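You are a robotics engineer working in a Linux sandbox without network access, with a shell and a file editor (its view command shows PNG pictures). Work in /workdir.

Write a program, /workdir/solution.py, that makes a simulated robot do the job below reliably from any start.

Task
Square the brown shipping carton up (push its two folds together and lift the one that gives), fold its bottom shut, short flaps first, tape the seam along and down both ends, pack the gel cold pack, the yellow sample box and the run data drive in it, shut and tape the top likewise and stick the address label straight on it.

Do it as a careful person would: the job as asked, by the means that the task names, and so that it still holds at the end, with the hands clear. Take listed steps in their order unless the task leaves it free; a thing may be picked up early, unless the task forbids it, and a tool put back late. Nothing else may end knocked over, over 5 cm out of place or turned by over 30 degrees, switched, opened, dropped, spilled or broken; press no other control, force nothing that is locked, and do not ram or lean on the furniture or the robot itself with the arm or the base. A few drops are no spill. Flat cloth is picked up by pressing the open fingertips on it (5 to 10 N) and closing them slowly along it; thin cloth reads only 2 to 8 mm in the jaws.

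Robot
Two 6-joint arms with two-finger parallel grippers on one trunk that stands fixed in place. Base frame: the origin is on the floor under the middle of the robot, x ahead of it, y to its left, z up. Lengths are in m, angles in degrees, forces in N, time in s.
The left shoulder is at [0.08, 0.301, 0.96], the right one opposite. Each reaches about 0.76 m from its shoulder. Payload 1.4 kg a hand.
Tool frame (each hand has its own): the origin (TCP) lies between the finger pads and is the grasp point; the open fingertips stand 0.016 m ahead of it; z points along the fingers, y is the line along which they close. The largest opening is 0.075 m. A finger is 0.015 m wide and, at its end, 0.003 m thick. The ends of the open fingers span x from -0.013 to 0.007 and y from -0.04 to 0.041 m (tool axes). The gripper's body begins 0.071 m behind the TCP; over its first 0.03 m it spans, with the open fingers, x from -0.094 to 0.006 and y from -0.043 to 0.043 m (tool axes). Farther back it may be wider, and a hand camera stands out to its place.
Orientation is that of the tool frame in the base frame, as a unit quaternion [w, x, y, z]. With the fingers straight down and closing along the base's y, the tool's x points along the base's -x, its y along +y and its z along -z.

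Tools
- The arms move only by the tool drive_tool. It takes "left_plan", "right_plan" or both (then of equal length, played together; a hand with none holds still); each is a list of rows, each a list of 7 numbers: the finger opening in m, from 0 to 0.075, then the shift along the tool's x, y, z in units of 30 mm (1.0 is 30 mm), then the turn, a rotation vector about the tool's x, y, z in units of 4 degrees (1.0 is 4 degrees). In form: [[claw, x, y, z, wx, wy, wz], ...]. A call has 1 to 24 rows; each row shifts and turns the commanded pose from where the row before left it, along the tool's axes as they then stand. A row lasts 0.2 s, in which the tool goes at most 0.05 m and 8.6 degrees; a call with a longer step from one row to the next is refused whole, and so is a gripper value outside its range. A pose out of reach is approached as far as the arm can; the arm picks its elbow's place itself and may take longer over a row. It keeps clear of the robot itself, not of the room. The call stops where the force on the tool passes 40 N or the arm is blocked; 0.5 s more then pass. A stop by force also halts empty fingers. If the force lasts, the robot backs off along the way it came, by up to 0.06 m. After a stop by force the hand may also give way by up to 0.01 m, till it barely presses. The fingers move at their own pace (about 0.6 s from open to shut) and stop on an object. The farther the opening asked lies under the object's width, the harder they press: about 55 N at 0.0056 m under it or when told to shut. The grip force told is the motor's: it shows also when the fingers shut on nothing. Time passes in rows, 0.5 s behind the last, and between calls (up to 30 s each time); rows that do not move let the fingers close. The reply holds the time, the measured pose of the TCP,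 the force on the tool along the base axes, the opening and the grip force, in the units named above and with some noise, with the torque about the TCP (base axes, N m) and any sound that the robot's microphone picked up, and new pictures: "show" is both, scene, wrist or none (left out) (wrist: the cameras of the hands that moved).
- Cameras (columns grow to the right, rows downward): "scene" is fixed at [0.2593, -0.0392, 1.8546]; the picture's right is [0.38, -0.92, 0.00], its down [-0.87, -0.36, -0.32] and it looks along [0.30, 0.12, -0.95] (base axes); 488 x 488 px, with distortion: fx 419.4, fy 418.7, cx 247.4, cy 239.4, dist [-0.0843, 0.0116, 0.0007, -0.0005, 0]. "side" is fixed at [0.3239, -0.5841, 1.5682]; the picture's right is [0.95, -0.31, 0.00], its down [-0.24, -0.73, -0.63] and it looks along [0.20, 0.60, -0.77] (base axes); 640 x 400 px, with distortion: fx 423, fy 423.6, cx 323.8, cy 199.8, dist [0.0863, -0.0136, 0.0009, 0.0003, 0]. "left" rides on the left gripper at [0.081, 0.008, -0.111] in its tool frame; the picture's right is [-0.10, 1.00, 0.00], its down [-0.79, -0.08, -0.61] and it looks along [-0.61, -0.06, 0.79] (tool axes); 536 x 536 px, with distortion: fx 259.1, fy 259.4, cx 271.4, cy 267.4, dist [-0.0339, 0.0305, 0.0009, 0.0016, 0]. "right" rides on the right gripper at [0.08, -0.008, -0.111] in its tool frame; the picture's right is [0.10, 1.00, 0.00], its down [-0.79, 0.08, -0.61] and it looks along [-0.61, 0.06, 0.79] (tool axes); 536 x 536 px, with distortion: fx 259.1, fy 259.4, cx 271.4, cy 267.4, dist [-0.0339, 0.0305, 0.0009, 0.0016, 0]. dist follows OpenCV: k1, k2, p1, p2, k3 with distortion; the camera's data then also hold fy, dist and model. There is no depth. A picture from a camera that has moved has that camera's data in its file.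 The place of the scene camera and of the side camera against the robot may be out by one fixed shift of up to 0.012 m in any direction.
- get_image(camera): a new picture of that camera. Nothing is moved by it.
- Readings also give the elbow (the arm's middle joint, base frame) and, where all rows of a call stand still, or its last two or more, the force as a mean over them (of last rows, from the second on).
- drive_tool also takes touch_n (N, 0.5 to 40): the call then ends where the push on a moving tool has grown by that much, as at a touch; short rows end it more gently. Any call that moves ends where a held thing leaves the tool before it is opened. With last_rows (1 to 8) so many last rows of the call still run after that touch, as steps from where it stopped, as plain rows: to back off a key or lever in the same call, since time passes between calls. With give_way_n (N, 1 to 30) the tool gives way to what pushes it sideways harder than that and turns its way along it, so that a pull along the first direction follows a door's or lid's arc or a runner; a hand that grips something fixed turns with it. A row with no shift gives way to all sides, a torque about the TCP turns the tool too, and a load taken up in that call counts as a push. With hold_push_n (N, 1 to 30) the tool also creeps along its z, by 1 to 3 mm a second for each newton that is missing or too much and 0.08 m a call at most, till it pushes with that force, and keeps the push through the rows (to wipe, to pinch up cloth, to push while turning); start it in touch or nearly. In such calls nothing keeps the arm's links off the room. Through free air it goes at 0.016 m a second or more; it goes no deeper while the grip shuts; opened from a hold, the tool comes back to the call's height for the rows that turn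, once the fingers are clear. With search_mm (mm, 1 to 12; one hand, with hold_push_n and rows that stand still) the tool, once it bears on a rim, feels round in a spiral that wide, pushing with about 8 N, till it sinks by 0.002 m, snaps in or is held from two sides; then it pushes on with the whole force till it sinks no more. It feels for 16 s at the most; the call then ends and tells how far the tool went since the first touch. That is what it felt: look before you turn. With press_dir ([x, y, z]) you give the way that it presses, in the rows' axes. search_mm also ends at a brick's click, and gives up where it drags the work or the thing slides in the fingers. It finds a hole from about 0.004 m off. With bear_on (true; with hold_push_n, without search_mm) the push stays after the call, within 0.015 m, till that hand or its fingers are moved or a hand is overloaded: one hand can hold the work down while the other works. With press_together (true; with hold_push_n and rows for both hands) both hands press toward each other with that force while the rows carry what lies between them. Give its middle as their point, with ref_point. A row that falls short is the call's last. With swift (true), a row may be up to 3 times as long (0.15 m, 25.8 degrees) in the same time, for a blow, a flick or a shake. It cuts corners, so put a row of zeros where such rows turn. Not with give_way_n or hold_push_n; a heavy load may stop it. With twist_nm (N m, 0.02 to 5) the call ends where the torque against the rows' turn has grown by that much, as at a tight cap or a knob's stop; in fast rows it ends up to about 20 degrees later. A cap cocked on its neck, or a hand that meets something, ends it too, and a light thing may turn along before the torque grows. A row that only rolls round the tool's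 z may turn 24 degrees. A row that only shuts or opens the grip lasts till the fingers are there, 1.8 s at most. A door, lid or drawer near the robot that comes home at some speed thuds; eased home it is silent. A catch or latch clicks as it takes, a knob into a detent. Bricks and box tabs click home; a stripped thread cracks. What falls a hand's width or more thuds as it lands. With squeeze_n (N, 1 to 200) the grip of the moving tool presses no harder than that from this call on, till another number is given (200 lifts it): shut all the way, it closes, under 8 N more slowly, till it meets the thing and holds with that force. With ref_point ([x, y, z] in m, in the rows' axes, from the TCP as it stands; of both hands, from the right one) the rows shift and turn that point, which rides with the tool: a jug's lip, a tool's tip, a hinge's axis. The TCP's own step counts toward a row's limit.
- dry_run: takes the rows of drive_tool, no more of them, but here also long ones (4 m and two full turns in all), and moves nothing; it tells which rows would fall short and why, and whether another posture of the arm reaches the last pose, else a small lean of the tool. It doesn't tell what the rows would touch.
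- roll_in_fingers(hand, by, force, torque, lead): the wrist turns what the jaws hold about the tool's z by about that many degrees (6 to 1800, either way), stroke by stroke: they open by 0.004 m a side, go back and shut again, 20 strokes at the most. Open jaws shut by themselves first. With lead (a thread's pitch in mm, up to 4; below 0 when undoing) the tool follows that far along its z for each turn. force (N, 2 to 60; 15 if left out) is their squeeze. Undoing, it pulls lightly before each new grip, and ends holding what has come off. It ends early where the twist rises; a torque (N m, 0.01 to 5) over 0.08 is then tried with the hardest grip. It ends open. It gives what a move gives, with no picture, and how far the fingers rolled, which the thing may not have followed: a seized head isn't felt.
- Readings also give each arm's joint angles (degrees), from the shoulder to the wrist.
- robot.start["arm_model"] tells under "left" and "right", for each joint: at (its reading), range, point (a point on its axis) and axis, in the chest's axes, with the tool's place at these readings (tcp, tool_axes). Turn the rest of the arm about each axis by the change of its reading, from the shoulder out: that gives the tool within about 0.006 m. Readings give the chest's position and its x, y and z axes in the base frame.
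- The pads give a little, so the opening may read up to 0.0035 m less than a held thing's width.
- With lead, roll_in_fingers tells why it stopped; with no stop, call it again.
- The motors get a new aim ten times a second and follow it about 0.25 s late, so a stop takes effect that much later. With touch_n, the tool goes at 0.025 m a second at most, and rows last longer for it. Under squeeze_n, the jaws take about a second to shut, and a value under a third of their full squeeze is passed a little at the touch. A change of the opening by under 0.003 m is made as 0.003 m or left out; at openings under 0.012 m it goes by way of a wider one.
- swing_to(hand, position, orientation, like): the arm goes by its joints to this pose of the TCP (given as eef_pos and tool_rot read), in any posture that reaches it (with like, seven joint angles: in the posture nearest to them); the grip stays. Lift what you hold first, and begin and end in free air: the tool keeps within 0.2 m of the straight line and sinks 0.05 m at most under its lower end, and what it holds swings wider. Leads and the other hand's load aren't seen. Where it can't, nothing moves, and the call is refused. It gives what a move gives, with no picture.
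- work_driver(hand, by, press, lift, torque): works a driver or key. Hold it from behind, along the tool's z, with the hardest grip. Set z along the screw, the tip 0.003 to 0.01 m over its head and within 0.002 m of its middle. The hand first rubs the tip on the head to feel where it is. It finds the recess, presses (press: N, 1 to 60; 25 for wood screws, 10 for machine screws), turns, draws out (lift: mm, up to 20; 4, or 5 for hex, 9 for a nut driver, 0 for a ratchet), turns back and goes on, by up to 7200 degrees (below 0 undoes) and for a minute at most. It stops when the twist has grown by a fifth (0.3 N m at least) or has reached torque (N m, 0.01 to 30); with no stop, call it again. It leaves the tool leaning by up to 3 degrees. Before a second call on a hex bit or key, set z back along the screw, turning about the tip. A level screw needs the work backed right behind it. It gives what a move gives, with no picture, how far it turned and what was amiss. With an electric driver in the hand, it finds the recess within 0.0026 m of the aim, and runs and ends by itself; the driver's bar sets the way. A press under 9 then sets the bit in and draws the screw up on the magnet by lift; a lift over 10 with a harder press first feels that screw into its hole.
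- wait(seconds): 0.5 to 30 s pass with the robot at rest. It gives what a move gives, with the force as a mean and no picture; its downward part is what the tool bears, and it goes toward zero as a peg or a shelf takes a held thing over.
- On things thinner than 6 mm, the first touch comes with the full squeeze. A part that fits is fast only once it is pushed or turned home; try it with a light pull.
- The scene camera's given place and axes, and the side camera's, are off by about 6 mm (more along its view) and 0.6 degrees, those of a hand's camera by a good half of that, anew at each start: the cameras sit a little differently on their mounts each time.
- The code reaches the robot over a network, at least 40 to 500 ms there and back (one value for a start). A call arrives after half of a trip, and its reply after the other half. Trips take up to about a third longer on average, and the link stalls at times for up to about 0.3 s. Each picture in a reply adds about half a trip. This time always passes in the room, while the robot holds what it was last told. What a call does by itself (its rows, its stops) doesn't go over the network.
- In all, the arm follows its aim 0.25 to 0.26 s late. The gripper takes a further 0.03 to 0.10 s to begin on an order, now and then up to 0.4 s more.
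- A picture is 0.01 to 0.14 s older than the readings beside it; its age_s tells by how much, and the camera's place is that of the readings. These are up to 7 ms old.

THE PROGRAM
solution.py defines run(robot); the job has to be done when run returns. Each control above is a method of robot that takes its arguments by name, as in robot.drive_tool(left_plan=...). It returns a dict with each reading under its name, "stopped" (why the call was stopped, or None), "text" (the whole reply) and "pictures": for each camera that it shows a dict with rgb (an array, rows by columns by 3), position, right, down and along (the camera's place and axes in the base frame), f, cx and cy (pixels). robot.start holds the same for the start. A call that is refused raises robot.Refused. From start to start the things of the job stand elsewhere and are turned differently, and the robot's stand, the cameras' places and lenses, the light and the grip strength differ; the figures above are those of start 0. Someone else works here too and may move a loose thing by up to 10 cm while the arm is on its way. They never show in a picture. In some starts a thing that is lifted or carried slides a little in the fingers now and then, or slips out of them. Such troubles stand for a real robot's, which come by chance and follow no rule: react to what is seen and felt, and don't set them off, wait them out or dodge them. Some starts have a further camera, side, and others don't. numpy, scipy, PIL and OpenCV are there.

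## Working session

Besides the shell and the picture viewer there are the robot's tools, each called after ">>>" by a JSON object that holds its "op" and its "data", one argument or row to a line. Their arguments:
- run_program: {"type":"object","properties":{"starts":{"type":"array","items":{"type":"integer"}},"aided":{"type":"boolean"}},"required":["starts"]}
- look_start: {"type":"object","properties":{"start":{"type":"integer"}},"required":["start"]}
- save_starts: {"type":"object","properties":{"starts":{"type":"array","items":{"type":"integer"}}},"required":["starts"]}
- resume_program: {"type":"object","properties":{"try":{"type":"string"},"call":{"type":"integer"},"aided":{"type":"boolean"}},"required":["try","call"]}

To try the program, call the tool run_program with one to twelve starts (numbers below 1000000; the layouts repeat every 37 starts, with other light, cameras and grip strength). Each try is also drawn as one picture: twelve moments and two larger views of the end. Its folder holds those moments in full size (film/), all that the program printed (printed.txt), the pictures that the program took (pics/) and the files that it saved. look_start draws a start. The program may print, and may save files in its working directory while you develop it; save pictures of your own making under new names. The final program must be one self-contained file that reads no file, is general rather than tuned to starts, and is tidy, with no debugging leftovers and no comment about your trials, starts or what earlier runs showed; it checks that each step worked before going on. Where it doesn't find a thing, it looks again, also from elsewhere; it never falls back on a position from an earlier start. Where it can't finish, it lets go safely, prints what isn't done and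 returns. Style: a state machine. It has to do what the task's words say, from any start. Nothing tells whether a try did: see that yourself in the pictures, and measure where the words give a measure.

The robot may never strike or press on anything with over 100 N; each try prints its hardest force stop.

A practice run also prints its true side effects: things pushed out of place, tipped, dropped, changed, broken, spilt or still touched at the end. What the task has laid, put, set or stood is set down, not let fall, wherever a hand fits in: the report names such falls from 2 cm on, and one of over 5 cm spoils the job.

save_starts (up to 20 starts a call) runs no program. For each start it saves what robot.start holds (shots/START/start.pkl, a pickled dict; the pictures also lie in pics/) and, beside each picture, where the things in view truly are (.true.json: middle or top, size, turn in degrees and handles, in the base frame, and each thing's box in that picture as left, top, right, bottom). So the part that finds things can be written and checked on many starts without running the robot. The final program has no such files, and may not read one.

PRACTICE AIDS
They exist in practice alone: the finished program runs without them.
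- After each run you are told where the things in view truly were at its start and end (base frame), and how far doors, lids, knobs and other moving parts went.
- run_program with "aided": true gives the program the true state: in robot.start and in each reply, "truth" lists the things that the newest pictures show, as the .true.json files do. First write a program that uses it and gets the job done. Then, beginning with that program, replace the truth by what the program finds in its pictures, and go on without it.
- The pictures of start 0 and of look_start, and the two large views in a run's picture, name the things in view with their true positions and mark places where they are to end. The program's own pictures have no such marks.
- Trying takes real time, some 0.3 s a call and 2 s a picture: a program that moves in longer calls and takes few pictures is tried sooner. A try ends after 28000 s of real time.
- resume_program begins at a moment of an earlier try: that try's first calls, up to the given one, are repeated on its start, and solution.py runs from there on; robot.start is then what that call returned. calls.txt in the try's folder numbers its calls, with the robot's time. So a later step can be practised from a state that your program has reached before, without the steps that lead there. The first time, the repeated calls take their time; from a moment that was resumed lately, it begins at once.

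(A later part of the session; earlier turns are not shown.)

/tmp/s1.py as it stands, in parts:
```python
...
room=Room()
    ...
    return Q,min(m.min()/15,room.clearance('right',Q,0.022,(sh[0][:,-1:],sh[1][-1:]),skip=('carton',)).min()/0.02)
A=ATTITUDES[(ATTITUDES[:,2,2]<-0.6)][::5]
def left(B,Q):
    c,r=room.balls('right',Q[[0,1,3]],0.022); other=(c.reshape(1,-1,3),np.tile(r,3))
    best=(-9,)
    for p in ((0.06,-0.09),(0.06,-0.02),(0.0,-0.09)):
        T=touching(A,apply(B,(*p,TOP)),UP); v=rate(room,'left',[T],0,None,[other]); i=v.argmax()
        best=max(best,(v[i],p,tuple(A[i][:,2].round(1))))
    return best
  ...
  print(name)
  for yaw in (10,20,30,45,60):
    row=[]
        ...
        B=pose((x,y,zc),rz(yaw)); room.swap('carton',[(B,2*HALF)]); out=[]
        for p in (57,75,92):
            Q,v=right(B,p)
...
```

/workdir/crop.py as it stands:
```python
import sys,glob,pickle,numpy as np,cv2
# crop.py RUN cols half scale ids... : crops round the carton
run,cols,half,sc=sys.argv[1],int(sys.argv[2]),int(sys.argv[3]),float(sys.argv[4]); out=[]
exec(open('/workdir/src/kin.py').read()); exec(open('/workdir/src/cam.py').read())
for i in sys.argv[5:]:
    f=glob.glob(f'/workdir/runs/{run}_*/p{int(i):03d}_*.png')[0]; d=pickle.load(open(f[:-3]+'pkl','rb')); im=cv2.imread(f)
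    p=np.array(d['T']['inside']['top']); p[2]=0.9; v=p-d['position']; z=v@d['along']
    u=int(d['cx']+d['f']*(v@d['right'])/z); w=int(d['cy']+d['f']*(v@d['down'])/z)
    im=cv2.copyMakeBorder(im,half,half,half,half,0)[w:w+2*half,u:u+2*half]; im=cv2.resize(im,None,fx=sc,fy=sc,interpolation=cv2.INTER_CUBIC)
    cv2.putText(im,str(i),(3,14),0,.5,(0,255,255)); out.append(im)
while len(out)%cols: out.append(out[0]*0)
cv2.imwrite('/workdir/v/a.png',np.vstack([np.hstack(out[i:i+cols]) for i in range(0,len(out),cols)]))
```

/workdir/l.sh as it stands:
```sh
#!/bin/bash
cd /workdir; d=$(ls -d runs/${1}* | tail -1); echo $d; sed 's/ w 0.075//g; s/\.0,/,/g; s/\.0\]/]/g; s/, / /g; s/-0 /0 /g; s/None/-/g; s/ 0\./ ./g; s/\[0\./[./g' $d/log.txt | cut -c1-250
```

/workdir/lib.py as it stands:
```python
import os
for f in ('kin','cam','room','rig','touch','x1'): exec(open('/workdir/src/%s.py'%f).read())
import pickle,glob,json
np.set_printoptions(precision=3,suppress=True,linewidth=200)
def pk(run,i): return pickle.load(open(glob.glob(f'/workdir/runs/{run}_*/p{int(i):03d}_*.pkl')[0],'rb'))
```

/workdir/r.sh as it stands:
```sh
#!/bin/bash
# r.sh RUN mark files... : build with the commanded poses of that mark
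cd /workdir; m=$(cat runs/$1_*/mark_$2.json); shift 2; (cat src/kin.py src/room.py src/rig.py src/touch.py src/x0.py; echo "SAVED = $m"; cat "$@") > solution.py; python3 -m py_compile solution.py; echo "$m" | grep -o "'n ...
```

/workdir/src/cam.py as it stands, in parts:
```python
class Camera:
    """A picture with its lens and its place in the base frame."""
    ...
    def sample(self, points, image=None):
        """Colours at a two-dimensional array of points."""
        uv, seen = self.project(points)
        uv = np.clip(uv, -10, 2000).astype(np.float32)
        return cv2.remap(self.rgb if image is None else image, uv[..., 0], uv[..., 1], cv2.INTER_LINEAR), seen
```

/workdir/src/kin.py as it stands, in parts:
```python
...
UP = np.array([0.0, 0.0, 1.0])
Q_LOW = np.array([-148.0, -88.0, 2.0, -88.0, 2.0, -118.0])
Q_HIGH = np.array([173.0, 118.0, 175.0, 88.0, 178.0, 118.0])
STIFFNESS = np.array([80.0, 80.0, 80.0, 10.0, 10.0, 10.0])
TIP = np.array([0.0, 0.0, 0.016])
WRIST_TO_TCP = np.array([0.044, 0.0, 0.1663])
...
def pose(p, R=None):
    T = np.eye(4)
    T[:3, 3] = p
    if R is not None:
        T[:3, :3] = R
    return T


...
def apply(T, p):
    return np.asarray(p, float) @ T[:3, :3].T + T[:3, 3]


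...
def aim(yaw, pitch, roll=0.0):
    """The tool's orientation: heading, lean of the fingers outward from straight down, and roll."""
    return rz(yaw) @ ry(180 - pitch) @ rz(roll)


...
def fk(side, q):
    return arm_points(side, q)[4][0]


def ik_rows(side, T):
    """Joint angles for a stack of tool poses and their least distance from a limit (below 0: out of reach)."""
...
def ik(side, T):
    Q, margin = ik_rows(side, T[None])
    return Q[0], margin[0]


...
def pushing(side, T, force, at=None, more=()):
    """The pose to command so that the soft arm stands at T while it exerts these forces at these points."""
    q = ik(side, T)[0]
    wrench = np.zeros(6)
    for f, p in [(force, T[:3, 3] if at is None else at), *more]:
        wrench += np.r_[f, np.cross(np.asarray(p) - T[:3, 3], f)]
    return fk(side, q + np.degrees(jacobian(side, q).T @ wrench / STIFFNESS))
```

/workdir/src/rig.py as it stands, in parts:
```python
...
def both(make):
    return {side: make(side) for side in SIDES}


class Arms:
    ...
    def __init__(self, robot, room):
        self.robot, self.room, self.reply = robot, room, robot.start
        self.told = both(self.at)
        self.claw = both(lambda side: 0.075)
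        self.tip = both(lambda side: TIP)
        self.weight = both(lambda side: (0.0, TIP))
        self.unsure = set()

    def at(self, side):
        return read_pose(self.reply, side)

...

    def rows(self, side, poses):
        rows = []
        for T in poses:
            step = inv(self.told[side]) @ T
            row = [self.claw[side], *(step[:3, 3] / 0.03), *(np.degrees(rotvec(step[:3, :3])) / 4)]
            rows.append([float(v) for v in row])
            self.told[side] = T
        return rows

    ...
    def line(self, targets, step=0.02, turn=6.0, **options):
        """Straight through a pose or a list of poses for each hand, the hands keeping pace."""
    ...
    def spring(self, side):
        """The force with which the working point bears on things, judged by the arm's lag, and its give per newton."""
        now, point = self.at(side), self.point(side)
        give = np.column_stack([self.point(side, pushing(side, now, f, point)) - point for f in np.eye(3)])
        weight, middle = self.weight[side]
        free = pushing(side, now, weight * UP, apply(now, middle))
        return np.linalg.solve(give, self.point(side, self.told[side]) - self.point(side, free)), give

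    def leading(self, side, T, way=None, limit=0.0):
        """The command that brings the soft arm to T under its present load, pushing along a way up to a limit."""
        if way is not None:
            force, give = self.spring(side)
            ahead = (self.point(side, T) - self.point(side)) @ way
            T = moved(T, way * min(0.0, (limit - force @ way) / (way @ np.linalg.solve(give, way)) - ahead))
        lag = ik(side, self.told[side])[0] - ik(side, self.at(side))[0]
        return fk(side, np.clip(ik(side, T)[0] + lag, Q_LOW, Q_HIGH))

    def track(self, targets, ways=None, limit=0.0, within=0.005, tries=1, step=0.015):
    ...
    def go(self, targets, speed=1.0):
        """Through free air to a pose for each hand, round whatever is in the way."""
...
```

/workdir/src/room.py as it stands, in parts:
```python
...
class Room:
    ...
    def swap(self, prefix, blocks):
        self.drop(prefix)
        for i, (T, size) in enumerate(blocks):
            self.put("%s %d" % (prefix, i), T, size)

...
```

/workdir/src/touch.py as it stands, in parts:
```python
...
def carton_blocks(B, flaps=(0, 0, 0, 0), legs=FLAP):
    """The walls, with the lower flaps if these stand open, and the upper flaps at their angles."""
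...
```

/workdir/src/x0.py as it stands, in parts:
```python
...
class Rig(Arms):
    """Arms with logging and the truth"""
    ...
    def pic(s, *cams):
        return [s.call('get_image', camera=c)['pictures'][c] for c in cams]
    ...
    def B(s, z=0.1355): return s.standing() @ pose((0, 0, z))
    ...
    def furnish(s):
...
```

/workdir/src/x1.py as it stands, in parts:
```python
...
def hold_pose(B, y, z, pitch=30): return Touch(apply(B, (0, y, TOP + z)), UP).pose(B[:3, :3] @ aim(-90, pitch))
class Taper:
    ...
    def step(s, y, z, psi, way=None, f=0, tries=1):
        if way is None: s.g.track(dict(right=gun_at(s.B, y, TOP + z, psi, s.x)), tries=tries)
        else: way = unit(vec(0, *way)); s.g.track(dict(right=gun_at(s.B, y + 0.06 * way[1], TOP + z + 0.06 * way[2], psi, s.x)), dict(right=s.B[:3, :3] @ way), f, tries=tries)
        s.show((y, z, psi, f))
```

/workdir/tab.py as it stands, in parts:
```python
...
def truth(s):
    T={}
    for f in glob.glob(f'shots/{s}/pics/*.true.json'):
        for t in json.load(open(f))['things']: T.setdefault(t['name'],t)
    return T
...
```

```bash
cd /workdir; python3 - <<'E'
exec(open('/workdir/lib.py').read())
for f in sorted(glob.glob('runs/*/fr.npy')):
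    X=np.load(f).reshape(5,12,2,4,6); print(f)
    for s in (0,1):
        lag=X[:,:,s,0]-X[:,:,s,3]
        for p in range(5): print(' ',s,'dead',((lag[p,10]-lag[p,2])/2).round(2),'offset',((lag[p,10]+lag[p,2])/2).round(2))
print(lag[1].round(2))
E
```

```text
runs/038_start104/fr.npy
  0 dead [0.18 0.54 0.53 0.72 0.28 0.35] offset [ 0.15  0.26 -0.37  0.12  0.11  0.1 ]
  0 dead [0.24 0.93 0.2  0.52 0.36 0.46] offset [ 0.06 -0.13 -0.27 -0.13  0.01 -0.28]
  0 dead [0.2  0.58 0.42 0.89 0.27 0.26] offset [-0.   -0.19  0.05 -0.27  0.16 -0.11]
  0 dead [0.36 0.44 1.14 0.26 0.68 0.41] offset [ 0.09 -0.26 -0.31  0.34  0.14 -0.14]
  0 dead [0.4  0.25 0.57 0.51 0.44 0.53] offset [-0.23  0.26 -0.52  0.41 -0.16 -0.03]
  1 dead [0.17 0.66 0.48 0.65 0.25 0.3 ] offset [ 0.    0.09 -0.46  0.4  -0.04  0.2 ]
  1 dead [ 0.19  1.2  -0.27  0.93  0.34  0.39] offset [ 0.03 -0.05 -0.13 -0.22  0.14  0.05]
  1 dead [0.14 0.78 0.44 0.51 0.28 0.37] offset [-0.07 -0.21  0.16 -0.05  0.31 -0.09]
  1 dead [0.28 0.88 0.26 0.85 0.27 0.31] offset [-0.1  -0.36  0.23 -0.01  0.11 -0.07]
  1 dead [0.29 0.32 0.7  0.39 0.5  0.43] offset [ 0.03 -0.16 -0.31  0.4  -0.18  0.32]
runs/038_start3/fr.npy
  0 dead [0.16 0.45 0.73 0.6  0.26 0.22] offset [-0.35 -0.   -0.37  0.4  -0.34 -0.2 ]
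  0 dead [0.3  0.92 0.24 0.7  0.39 0.47] offset [-0.03 -0.36  0.22 -0.35  0.15  0.04]
  0 dead [0.2  0.54 0.92 0.62 0.33 0.3 ] offset [-0.12 -0.29 -0.02  0.36 -0.12  0.05]
  0 dead [0.22 0.76 0.84 0.33 0.25 0.45] offset [-0.11 -0.22 -0.31  0.16 -0.1   0.02]
  0 dead [0.3  0.45 0.52 0.45 0.32 0.29] offset [ 0.04 -0.06 -0.17  0.39 -0.1   0.08]
  1 dead [0.34 0.47 0.74 0.61 0.61 0.5 ] offset [-0.09  0.11  0.08 -0.21 -0.24  0.01]
  1 dead [0.17 0.76 0.73 0.4  0.14 0.37] offset [ 0.08  0.23 -0.38  0.25  0.02 -0.03]
  1 dead [0.26 0.73 0.62 0.46 0.29 0.36] offset [ 0.01 -0.05  0.   -0.07  0.09  0.01]
  1 dead [0.23 0.71 0.59 0.58 0.35 0.37] offset [ 0.08 -0.29  0.66 -0.26  0.09  0.1 ]
  1 dead [0.36 0.5  0.37 0.51 0.38 0.39] offset [ 0.03 -0.09  0.08 -0.01 -0.26  0.04]
runs/038_start46/fr.npy
  0 dead [0.4  0.82 0.33 0.79 0.63 0.6 ] offset [-0.    0.03 -0.08 -0.13  0.01  0.05]
  0 dead [0.39 0.91 0.03 0.98 0.52 0.37] offset [-0.04 -0.19  0.53 -0.52 -0.12  0.14]
  0 dead [0.09 0.6  0.67 0.71 0.23 0.31] offset [-0.02 -0.07 -0.14  0.06  0.18 -0.11]
  0 dead [0.24 0.38 0.54 0.09 0.58 0.4 ] offset [-0.02 -0.64  0.86 -0.53 -0.14 -0.12]
  0 dead [0.15 0.4  0.66 0.42 0.23 0.11] offset [ 0.43 -0.11 -0.01  0.21  0.2   0.29]
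  1 dead [0.13 0.55 0.62 0.61 0.32 0.24] offset [-0.32 -0.16 -0.05 -0.01 -0.5  -0.15]
  1 dead [0.25 1.06 0.09 0.97 0.45 0.31] offset [ 0.07 -0.41  0.38 -0.35 -0.08  0.18]
  1 dead [0.29 0.7  0.55 0.79 0.43 0.13] offset [ 0.   -0.14  0.15 -0.28  0.07  0.03]
  1 dead [0.16 0.89 0.35 0.62 0.32 0.25] offset [ 0.02 -0.47  0.49 -0.27  0.08  0.03]
  1 dead [0.21 0.43 0.4  0.66 0.37 0.24] offset [-0.41 -0.02 -0.21  0.06 -0.32 -0.39]
[[ 0.14  0.68  0.61  0.25  0.07  0.18]
 [ 0.4   0.78  0.5   0.57  0.45  0.65]
 [-0.18 -1.47  0.29 -1.33 -0.53 -0.13]
 [ 0.11 -0.92  0.71 -0.46 -0.04  0.13]
 [ 0.29 -0.51  1.   -0.09  0.35  0.45]
 [ 0.15 -0.04  0.76  0.29  0.3   0.24]
 [ 0.24  0.45  0.34  0.36  0.3   0.41]
 [ 0.14  0.63  0.59  0.42  0.26  0.24]
 [ 0.12  0.47  0.56  0.38  0.17  0.33]
 [-0.43 -0.78 -0.98 -0.87 -0.78 -0.26]
 [ 0.32  0.65  0.47  0.62  0.37  0.49]
 [ 0.31  0.66  0.46  0.62  0.36  0.49]]
```

```bash
cd /workdir
python3 - <<'E'
s=open('src/kin.py').read()
s=s.replace("TIP = np","STICTION = np.array([0.22, 0.6, 0.5, 0.55, 0.3, 0.3])\nTIP = np",1)
open('src/kin.py','w').write(s)
s=open('src/rig.py').read()
s=s.replace('''        self.unsure = set()
''','''        self.drag = both(lambda side: np.zeros(6))
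        self.unsure = set()
''')
s=s.replace('''        rows = []
        for T in poses:
''','''        rows, band = [], self.dead_band(side)
        for turn in np.diff(ik_rows(side, np.array([self.told[side], *poses]))[0], axis=0):
            self.drag[side] = np.clip(self.drag[side] + turn, -band, band)
        for T in poses:
''')
s=s.replace('''    def rows(self, side, poses):''','''    def dead_band(self, side):
        return STICTION * (1 + 0.12 * self.weight[side][0])

    def rows(self, side, poses):''')
s=s.replace('''        free = pushing(side, now, weight * UP, apply(now, middle))
''','''        free = fk(side, ik(side, pushing(side, now, weight * UP, apply(now, middle)))[0] + self.drag[side])
''')
s=s.replace('''        lag = ik(side, self.told[side])[0] - ik(side, self.at(side))[0]
        return fk(side, np.clip(ik(side, T)[0] + lag, Q_LOW, Q_HIGH))
''','''        turn = ik(side, T)[0] - ik(side, self.at(side))[0]
        drag = np.clip(self.drag[side] + 3 * turn, -self.dead_band(side), self.dead_band(side))
        return fk(side, np.clip(ik(side, self.told[side])[0] + turn + drag - self.drag[side], Q_LOW, Q_HIGH))
''')
open('src/rig.py','w').write(s)
E
cat > src/e17.py <<'E'

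def run(robot):
    g = Rig(robot); g.furnish(); B = g.B(); t = Taper(g, B); g.room.swap('carton', carton_blocks(B, [90] * 4))
    D = (0, -1); W = (1, 0); t.x = 0.01
    for a in ((-0.165, -0.06, -33, None, 0, 2), (-0.14, -0.06, -33, W, 4), (-0.14, -0.06, -33, W, 5), (-0.14, -0.035, -33, W, 5), (-0.14, -0.015, -33, W, 5), (-0.143, 0.0, -33, W, 1), (-0.14, 0.012, -33), (-0.122, 0.012, -33), (-0.122, 0.012, -33, D, 5), (-0.115, 0.012, -33, D, 5), (-0.09, 0.012, -33, D, 5), (-0.08, 0.012, 10, D, 5)): t.step(*a)
    g.pic('side'); y = -0.08
    for gap in (0.022, 0.036):
        t.step(y, 0.012, 10, D, -2); y += gap; t.step(y, 0.02, 10); t.step(y, 0.012, 10, D, 5); t.step(y, 0.012, 10, D, 5); y += 0.02; t.step(y, 0.012, 10, D, 5)
        if gap < 0.03: g.line(dict(left=hold_pose(B, 0.11, 0.06))); g.go(dict(left=pose((0.4, 0.55, 1.0), aim(0, 50))))
    for i in range(4): t.x -= 0.009; y += 0.021; t.step(y, 0.012, 10, D, 5)
    t.step(y, 0.012, 10, D, -2)
    for z in (0.03, 0.05, 0.07, 0.09, 0.11): t.step(y, z, 10)
    g.pic('side')
E
./r.sh 033 gun src/x1.py src/e17.py && python3 mock.py 3
sed -i 's/for p in ((0.06,-0.09),(0.06,-0.02),(0.0,-0.09))/for p in ((0.065,-0.1),(0.065,-0.03),(0.065,0.04),(0.065,0.1),(0.0,-0.1),(-0.06,-0.1))/; s/<-0.6)\]\[::5\]/<-0.4)][::2]/; s/for p in (57,75,92)/for p in (55,70,85,100)/; s/for yaw in (10,20,30,45,60)/for yaw in (10,20,30,40,50,60,70)/' /tmp/s1.py; python3 /tmp/s1.py
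```

```text
'n': 258
sim time 46
ok
inverted
 10 -0.6/70 -0.4/70    -       -    |  1.1/85 -0.5/70    -       -    |  0.9/85 -0.8/55    -       -    |
 20  0.3/70 -0.4/55 -0.1/55    -    |  0.4/70 -0.5/70 -0.1/55    -    |  0.9/85  0.7/85    -       -    |
 30  1.1/70  0.1/55 -1.0/55 -0.8/55 |  1.1/70  0.4/70 -0.5/55 -1.0/55 |  0.4/70  0.4/70 -0.2/70    -    |
 40  1.7/55  1.0/55 -0.7/55 -0.9/55 |  1.4/55  0.9/70 -0.1/55 -0.9/55 |  1.3/70  1.1/70  0.3/70 -0.1/70 |
 50  1.6/55  1.7/55  0.4/55    -    |  1.6/55  1.6/55  0.9/55 -0.6/55 |  1.6/55  1.4/55  1.5/70  0.1/70 |
 60  0.8/55  1.8/55  2.0/55  0.1/55 |  0.8/55  1.7/55  1.7/55  0.6/55 |  1.1/55  1.8/55  1.5/55  0.8/55 |
 70  0.1/55  0.9/55  1.7/55  1.7/55 |  0.1/55  0.9/55  1.8/55  1.7/55 |  0.4/55  1.2/55  1.8/55  1.7/55 |
upright
 10  0.0/55 -0.1/55    -       -    |  0.9/70  0.6/55    -       -    |  0.6/70 -0.2/55    -       -    |
 20  0.9/55 -0.1/55    -       -    |  0.2/55 -0.0/55 -0.1/55    -    |  0.8/70  1.5/70 -0.5/55    -    |
 30  0.2/55  0.2/55    -       -    |  0.9/55  0.8/55 -0.0/55    -    | -0.0/55  0.2/55  0.3/55 -1.0/55 |
 40 -0.8/55 -0.8/55 -0.9/55    -    |  0.5/55  0.9/55  0.4/55    -    |  0.7/55  1.0/55  0.9/55  0.3/55 |
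 50    -       -       -       -    | -0.1/55  0.2/55  0.2/55 -0.9/55 |  0.1/55  0.7/55  0.9/55  0.8/55 |
 60    -       -       -       -    | -0.8/55 -0.0/55  0.2/55 -0.0/55 | -0.5/55  0.2/55  0.8/55  0.9/55 |
 70    -       -       -       -    |    -    -0.7/55  0.1/55  0.2/55 |    -    -0.4/55  0.2/55  0.9/55 |
```

>>> {"op": "resume_program", "data": {
  "try": "033_start3",
  "call": 258,
  "aided": true
}}

```text
start 3: the program ran to its end; ended at 542 s after 68 calls; force stops 0; side effects: parcel gun is still touched; picture: runs/039_start3/film.png
truly, at the start (base frame, m): brown shipping carton middle [0.489, 0.168, 0.742], turned -91.0 degrees; gel cold pack middle [0.426, 0.609, 0.757], turned -134.0 degrees; brown shipping carton inside top [0.444, 0.168, 0.828], turned -91.0 degrees; yellow sample box middle [0.485, 0.538, 0.765], turned -137.0 degrees; run data drive middle [0.544, 0.467, 0.754], turned -141.0 degrees; address label middle [0.391, -0.358, 0.821], turned -88.0 degrees; brown shipping carton back bottom flap middle [0.392, -0.001, 0.752], turned to 0.0 degrees (shut 90.0, open 0.0); brown shipping carton right bottom flap middle [0.396, -0.036, 0.745], turned to -0.0 degrees (shut 90.0, open 0.0); brown shipping carton front bottom flap middle [0.395, 0.169, 0.742], turned to 0.0 degrees (shut 90.0, open 0.0); brown shipping carton back wall middle [0.486, -0.002, 0.752], turned to 178.0 degrees (shut 90.0, open 0.0); brown shipping carton left bottom flap middle [0.399, 0.204, 0.749], turned to 0.0 degrees (shut 90.0, open 0.0); blue tape gun middle [0.43, -0.203, 0.774], turned 12.0 degrees; brown shipping carton left wall middle [0.489, 0.203, 0.749], turned to 2.0 degrees (shut 90.0, open 0.0); brown shipping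 carton back top flap middle [0.58, -0.004, 0.752], turned to 0.0 degrees (shut 90.0, open 0.0); outgoing goods board middle [0.485, 0.538, 0.742], turned -140.0 degrees; brown shipping carton front top flap middle [0.583, 0.166, 0.742], turned to 0.0 degrees (shut 90.0, open 0.0)
truly, at the end (base frame, m): brown shipping carton middle [0.437, 0.028, 0.876], turned -45.0 degrees; gel cold pack middle [0.426, 0.609, 0.757], turned -134.0 degrees; brown shipping carton inside top [0.499, 0.09, 0.921], turned -45.0 degrees; yellow sample box middle [0.485, 0.538, 0.765], turned -137.0 degrees; run data drive middle [0.544, 0.467, 0.754], turned -141.0 degrees; address label middle [0.391, -0.358, 0.821], turned -88.0 degrees; blue tape gun middle [0.419, 0.13, 1.19], turned -29.0 degrees; outgoing goods board middle [0.485, 0.538, 0.742], turned -140.0 degrees; brown shipping carton left bottom flap middle [0.443, 0.142, 0.916], turned to 100.2 degrees (shut 90.0, open 0.0); brown shipping carton front bottom flap middle [0.468, 0.059, 0.927], turned to 90.4 degrees (shut 90.0, open 0.0); brown shipping carton back bottom flap middle [0.534, 0.116, 0.927], turned to 90.3 degrees (shut 90.0, open 0.0); brown shipping carton left wall middle [0.414, 0.173, 0.876], turned to 87.8 degrees (shut 90.0, open 0.0); brown shipping carton right bottom flap middle [0.558, 0.033, 0.922], turned to 91.7 degrees (shut 90.0, open 0.0); teal lab t-shirt middle [0.753, 0.607, 0.784], its own corners (two of the hem, then the upper outer ends) [[0.76, 0.513, 0.743], [0.735, 0.617, 0.742], [0.881, 0.525, 0.752], [0.693, 0.539, 0.741]], the middle of its top edge [0.786, 0.716, 0.744], 12% lying open; brown shipping carton back wall middle [0.564, 0.147, 0.876], turned to 92.2 degrees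 (shut 90.0, open 0.0); brown shipping carton left top flap middle [0.414, 0.173, 0.787], turned to 0.0 degrees (shut 90.0, open 0.0)
truly, parts that move: brown shipping carton back bottom flap turns from 90 (shut) to 0 (open) degrees: 0 at the start, -0.9 to 90.3 on the way, 90.3 at the end; brown shipping carton right bottom flap turns from 90 (shut) to 0 (open) degrees: -0 at the start, -0 to 146.7 on the way, 91.7 at the end; brown shipping carton front bottom flap turns from 90 (shut) to 0 (open) degrees: 0 at the start, -0.2 to 90.5 on the way, 90.4 at the end; brown shipping carton back wall turns from 90 (shut) to 0 (open) degrees: 178 at the start, 45 to 178 on the way, 92.2 at the end; brown shipping carton left bottom flap turns from 90 (shut) to 0 (open) degrees: 0 at the start, 0 to 164.3 on the way, 100.2 at the end; brown shipping carton left wall turns from 90 (shut) to 0 (open) degrees: 2 at the start, 2 to 135 on the way, 87.8 at the end; brown shipping carton back top flap turns from 90 (shut) to 0 (open) degrees: 0 at the start, 0 to 6.1 on the way, 1 at the end; brown shipping carton front top flap turns from 90 (shut) to 0 (open) degrees: 0 at the start, -2.4 to 4.2 on the way, 0.8 at the end
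```

```bash
cd /workdir && ./l.sh | sed -E 's/ h \[.*\] box \[[-0. ]*[12]? [-0. ]*[12]? .046\]//; s/ #[0-9]* at//; s/([0-9]{3})[0-9]{6,}/\1/g'; python3 crop.py 039 2 70 4 $(ls runs/039_start3/*side.png | sed 's/.*\/p0*//; s/_.*//')
```

```text
runs/039_start3
(-0.165 -0.06 -33 0) [.011 -0.165 -0.056] F [1 0 -1]
(-0.14 -0.06 -33 4) [.011 -0.146 -0.073] F [0 1 -0]
(-0.14 -0.06 -33 5) [.016 -0.144 -0.063] F [0 4 -0]
  >>#265 ['heard: rip']
(-0.14 -0.035 -33 5) [.016 -0.143 -0.033] F [-1 4 0]
  >>#267 ['heard: rip']
(-0.14 -0.015 -33 5) [.01 -0.142 -0.02] F [-1 5 1]
  >>#269 ['heard: rip']
(-0.143 0 -33 1) [-0.01 -0.121 .012] F [1 1 -0]
(-0.14 .012 -33 0) [.011 -0.132 .012] F [0 0 -0]
(-0.122 .012 -33 0) [.008 -0.12 .011] F [0 0 0]
(-0.122 .012 -33 5) [.02 -0.123 .004] F [1 0 -3]
(-0.115 .012 -33 5) [.017 -0.118 .003] F [0 0 -4]
  >>#279 ['heard: rip']
(-0.09 .012 -33 5) [.009 -0.088 .003] F [0 0 -5]
(-0.08 .012 10 5) [.014 -0.078 .007] F [2 -1 -6]
(-0.08 .012 10 -2) [-0.017 -0.079 .009] F [2 0 -3]
(-0.058 .02 10 0) [.008 -0.057 .009] F [1 0 -1]
(-0.058 .012 10 5) [.02 -0.059 .009] F [3 0 -4]
(-0.058 .012 10 5) [.012 -0.059 .008] F [1 0 -3]
  >>#292 ['heard: rip']
(-0.038 .012 10 5) [.019 -0.042 .008] F [1 0 -4]
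(-0.038 .012 10 -2) [-0.008 -0.035 .01] F [1 0 -1] h [-8 8 3] box [0 .006 .046]
(-0.002 .02 10 0) [.004 -0.002 .01] F [0 0 -0] h [-8 9 3] box [0 .006 .046]
  >>#300 ['heard: rip']
(-0.002 .012 10 5) [.024 -0.004 .01] F [1 0 -2] h [-9 9 4] box [0 .006 .046]
(-0.002 .012 10 5) [.017 -0.002 .009] F [1 0 -4] h [-9 8 4] box [0 .006 .046]
  >>#304 ['heard: rip']
(0.017 .012 10 5) [.01 .018 .008] F [2 0 -4] h [-9 8 5] box [0 .006 .046]
  >>#306 ['heard: rip']
(0.038 .012 10 5) [.002 .037 .009] F [2 0 -5] h [-9 9 4] box [0 .006 .046]
(0.06 .012 10 5) [-0.007 .061 .009] F [2 0 -5] h [-9 9 4] box [0 .006 .046]
  >>#310 ['heard: rip']
(0.081 .012 10 5) [-0.016 .082 .01] F [2 0 -5] h [-9 8 3] box [0 .006 .046]
(0.102 .012 10 5) [-0.027 .101 .01] F [2 0 -5] h [-9 9 3] box [0 .006 .046]
(0.102 .012 10 -2) [-0.048 .099 .012] F [3 0 -3] h [-9 10 3] box [0 .006 .046]
(0.102 .03 10 0) [-0.024 .102 .032] F [3 0 -3] h [-10 12 3] box [0 .006 .046]
(0.102 .05 10 0) [-0.028 .102 .046] F [2 0 -2] h [-9 12 3] box [0 .006 .046]
(0.102 .07 10 0) [-0.025 .103 .074] F [2 0 -2] h [-9 11 3] box [0 .006 .046]
(0.102 .09 10 0) [-0.027 .102 .081] F [0 0 0] h [-9 12 3] box [0 .006 .046]
  >>#324 ['heard: snap']
(0.102 .11 10 0) [-0.025 .102 .112] F [0 0 -0] h [-8 11 3] box [0 .006 .046]
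```

View /workdir/v/a.png

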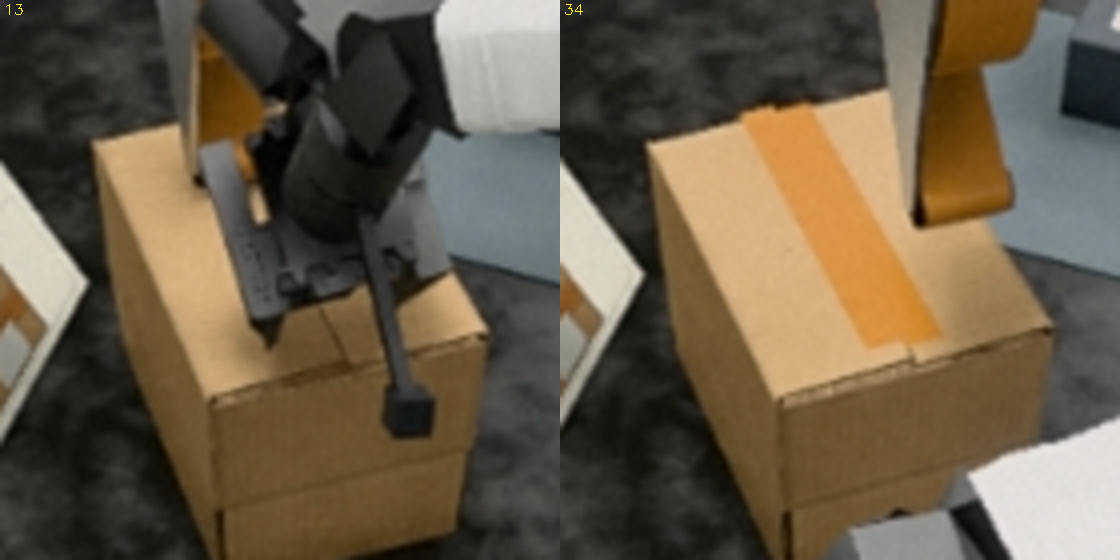

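```bash
cd /workdir
cat tab.py lay.py; python3 - <<'E'
import sys; sys.path.insert(0,'/workdir')
from tab import truth
from collections import Counter
C=Counter()
for s in range(37): C.update(n for n in truth(s) if 'carton ' not in n or 'leaflet' in n)
print(C)
for n,t in truth(3).items():
    if 'shipping carton ' not in n: print(t)
E
```

```text
import json,glob,pickle,numpy as np
def truth(s):
    T={}
    for f in glob.glob(f'shots/{s}/pics/*.true.json'):
        for t in json.load(open(f))['things']: T.setdefault(t['name'],t)
    return T
if __name__=='__main__':
  for s in range(37):
    T=truth(s); st=pickle.load(open(f'shots/{s}/start.pkl','rb'))
    def f(n):
        t=T.get(n)
        if not t: return '-'
        return '(%.2f %.2f %.3f %4d)'%(*t['centre'],t['yaw'])
    c=T.get('brown shipping carton',{'size':0})
    print(s,'C',f('brown shipping carton'),c['size'],T.get('brown shipping carton inside',{}).get('size'),'G',f('blue tape gun'),'L',f('address label'),'gel',f('gel cold pack'),'y',f('yellow sample box'),'d',f('run data drive'),'side' in st['pictures'],np.round(st['pictures']['scene']['position'],2))
  print(set(n for s in range(37) for n in truth(s)))
  for n in ['gel cold pack','yellow sample box','run data drive','blue tape gun','address label']:
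    print(n,set(tuple(truth(s)[n]['size']) for s in range(37) if n in truth(s)))
import sys; sys.path.insert(0,'/workdir')
import numpy as np, math, cv2
from tab import truth
from PIL import Image
S=330
def draw(s):
    t={k.replace('brown shipping carton ',''):v for k,v in truth(s).items()}
    im=np.full((int(0.75*S),int(1.35*S),3),255,np.uint8)
    px=lambda p:(int((0.75-p[1])*S),int((0.8-p[0])*S))
    def rect(c,sx,sy,yaw,col,th=1):
        R=np.array([[math.cos(math.radians(yaw)),-math.sin(math.radians(yaw))],[math.sin(math.radians(yaw)),math.cos(math.radians(yaw))]])
        P=[px(np.array(c[:2])+R@np.array([a*sx/2,b*sy/2])) for a,b in((1,1),(1,-1),(-1,-1),(-1,1))]
        cv2.polylines(im,[np.array(P)],True,col,th) if th>0 else cv2.fillPoly(im,[np.array(P)],col)
    for k,v in t.items():
        if 'size' in v and 'centre' in v and k not in('brown shipping carton',): rect(v['centre'],v['size'][0],v['size'][1],v['yaw'],(0,0,255) if 'gun' in k else (90,90,90))
    n=[k for k in ('back wall','left wall','right wall') if k in t][0]; w=t[n]; a=-np.array(w['axis']); yaw=math.degrees(math.atan2(a[1],a[0])); ey=np.array([-a[1],a[0]])
    rect(np.array(w['centre'][:2])+{'back wall':0.085,'left wall':-0.12,'right wall':0.12}[n]*ey,0.27,0.41,yaw,(220,130,0),2)
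    for y in(.3,-.3): cv2.circle(im,px((0.06,y)),8,(255,0,0),-1)
    cv2.drawMarker(im,px((0.4,0)),(0,160,0),0,10); cv2.putText(im,str(s),(4,18),0,0.6,(0,0,0),2); cv2.rectangle(im,(0,0),(im.shape[1]-1,im.shape[0]-1),(0,0,0))
    return im
ims=[draw(s) for s in map(int,sys.argv[1:])]
while len(ims)%3: ims.append(ims[0]*0+255)
Image.fromarray(np.vstack([np.hstack(ims[i:i+3]) for i in range(0,len(ims),3)])).save('/workdir/v/a.png')
Counter({'gel cold pack': 37, 'yellow sample box': 37, 'run data drive': 37, 'address label': 37, 'brown shipping carton': 35, 'blue tape gun': 32, 'outgoing goods board': 27, 'packing tool board': 3, 'label feeder': 2})
{'name': 'brown shipping carton', 'centre': [0.489, 0.168, 0.742], 'size': [0.24, 0.101, 0.004], 'yaw': -91.0, 'tilt': 0, 'foot_top_z': [0.74, 0.743], 'box': [279, 188, 314, 202]}
{'name': 'gel cold pack', 'centre': [0.426, 0.609, 0.757], 'size': [0.115, 0.056, 0.024], 'yaw': -134.0, 'tilt': 0, 'foot_top_z': [0.745, 0.769], 'box': [228, 292, 286, 338]}
{'name': 'yellow sample box', 'centre': [0.485, 0.538, 0.765], 'size': [0.085, 0.056, 0.04], 'yaw': -137.0, 'tilt': 0, 'foot_top_z': [0.745, 0.785], 'box': [227, 255, 271, 295]}
{'name': 'run data drive', 'centre': [0.544, 0.467, 0.754], 'size': [0.11, 0.054, 0.018], 'yaw': -141.0, 'tilt': 0, 'foot_top_z': [0.745, 0.763], 'box': [218, 226, 268, 258]}
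{'name': 'address label', 'centre': [0.391, -0.358, 0.821], 'size': [0.076, 0.114, 0.0], 'yaw': -88.0, 'tilt': 0, 'foot_top_z': [0.82, 0.821]}
{'name': 'blue tape gun', 'centre': [0.43, -0.203, 0.774], 'size': [0.307, 0.125, 0.058], 'yaw': 12.0, 'tilt': 0, 'foot_top_z': [0.745, 0.803], 'handles': [[0.342, -0.239, 0.774]], 'box': [335, 51, 420, 95]}
{'name': 'outgoing goods board', 'centre': [0.485, 0.538, 0.742], 'size': [0.18, 0.28, 0.005], 'yaw': -140.0, 'tilt': 0, 'foot_top_z': [0.74, 0.745], 'box': [203, 219, 303, 351]}
```

```bash
cd /workdir && cat >> lib.py <<'E'
from tab import truth
def start(s): return pickle.load(open(f'/workdir/shots/{s}/start.pkl','rb'))
def grid_img(ims,cols,name='a'):
    h=max(i.shape[0] for i in ims); w=max(i.shape[1] for i in ims)
    ims=[cv2.copyMakeBorder(np.ascontiguousarray(i),0,h-i.shape[0]+1,0,w-i.shape[1]+1,0) for i in ims]
    while len(ims)%cols: ims.append(ims[0]*0)
    cv2.imwrite(f'/workdir/v/{name}.png',np.vstack([np.hstack(ims[i:i+cols]) for i in range(0,len(ims),cols)])[...,::-1])
def tag(im,t): im=np.ascontiguousarray(im); cv2.putText(im,str(t),(3,14),0,.5,(255,255,0),1); return im
E
python3 - <<'E'
exec(open('/workdir/lib.py').read())
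X,Y=np.meshgrid(np.arange(0.9,0.1,-0.005),np.arange(0.8,-0.75,-0.005),indexing='ij'); P=np.dstack([X,Y,X*0+0.745])
grid_img([tag(Camera(start(s)['pictures']['scene']).sample(P)[0],s) for s in range(37)],5)
E
```

```text
(no output)
```

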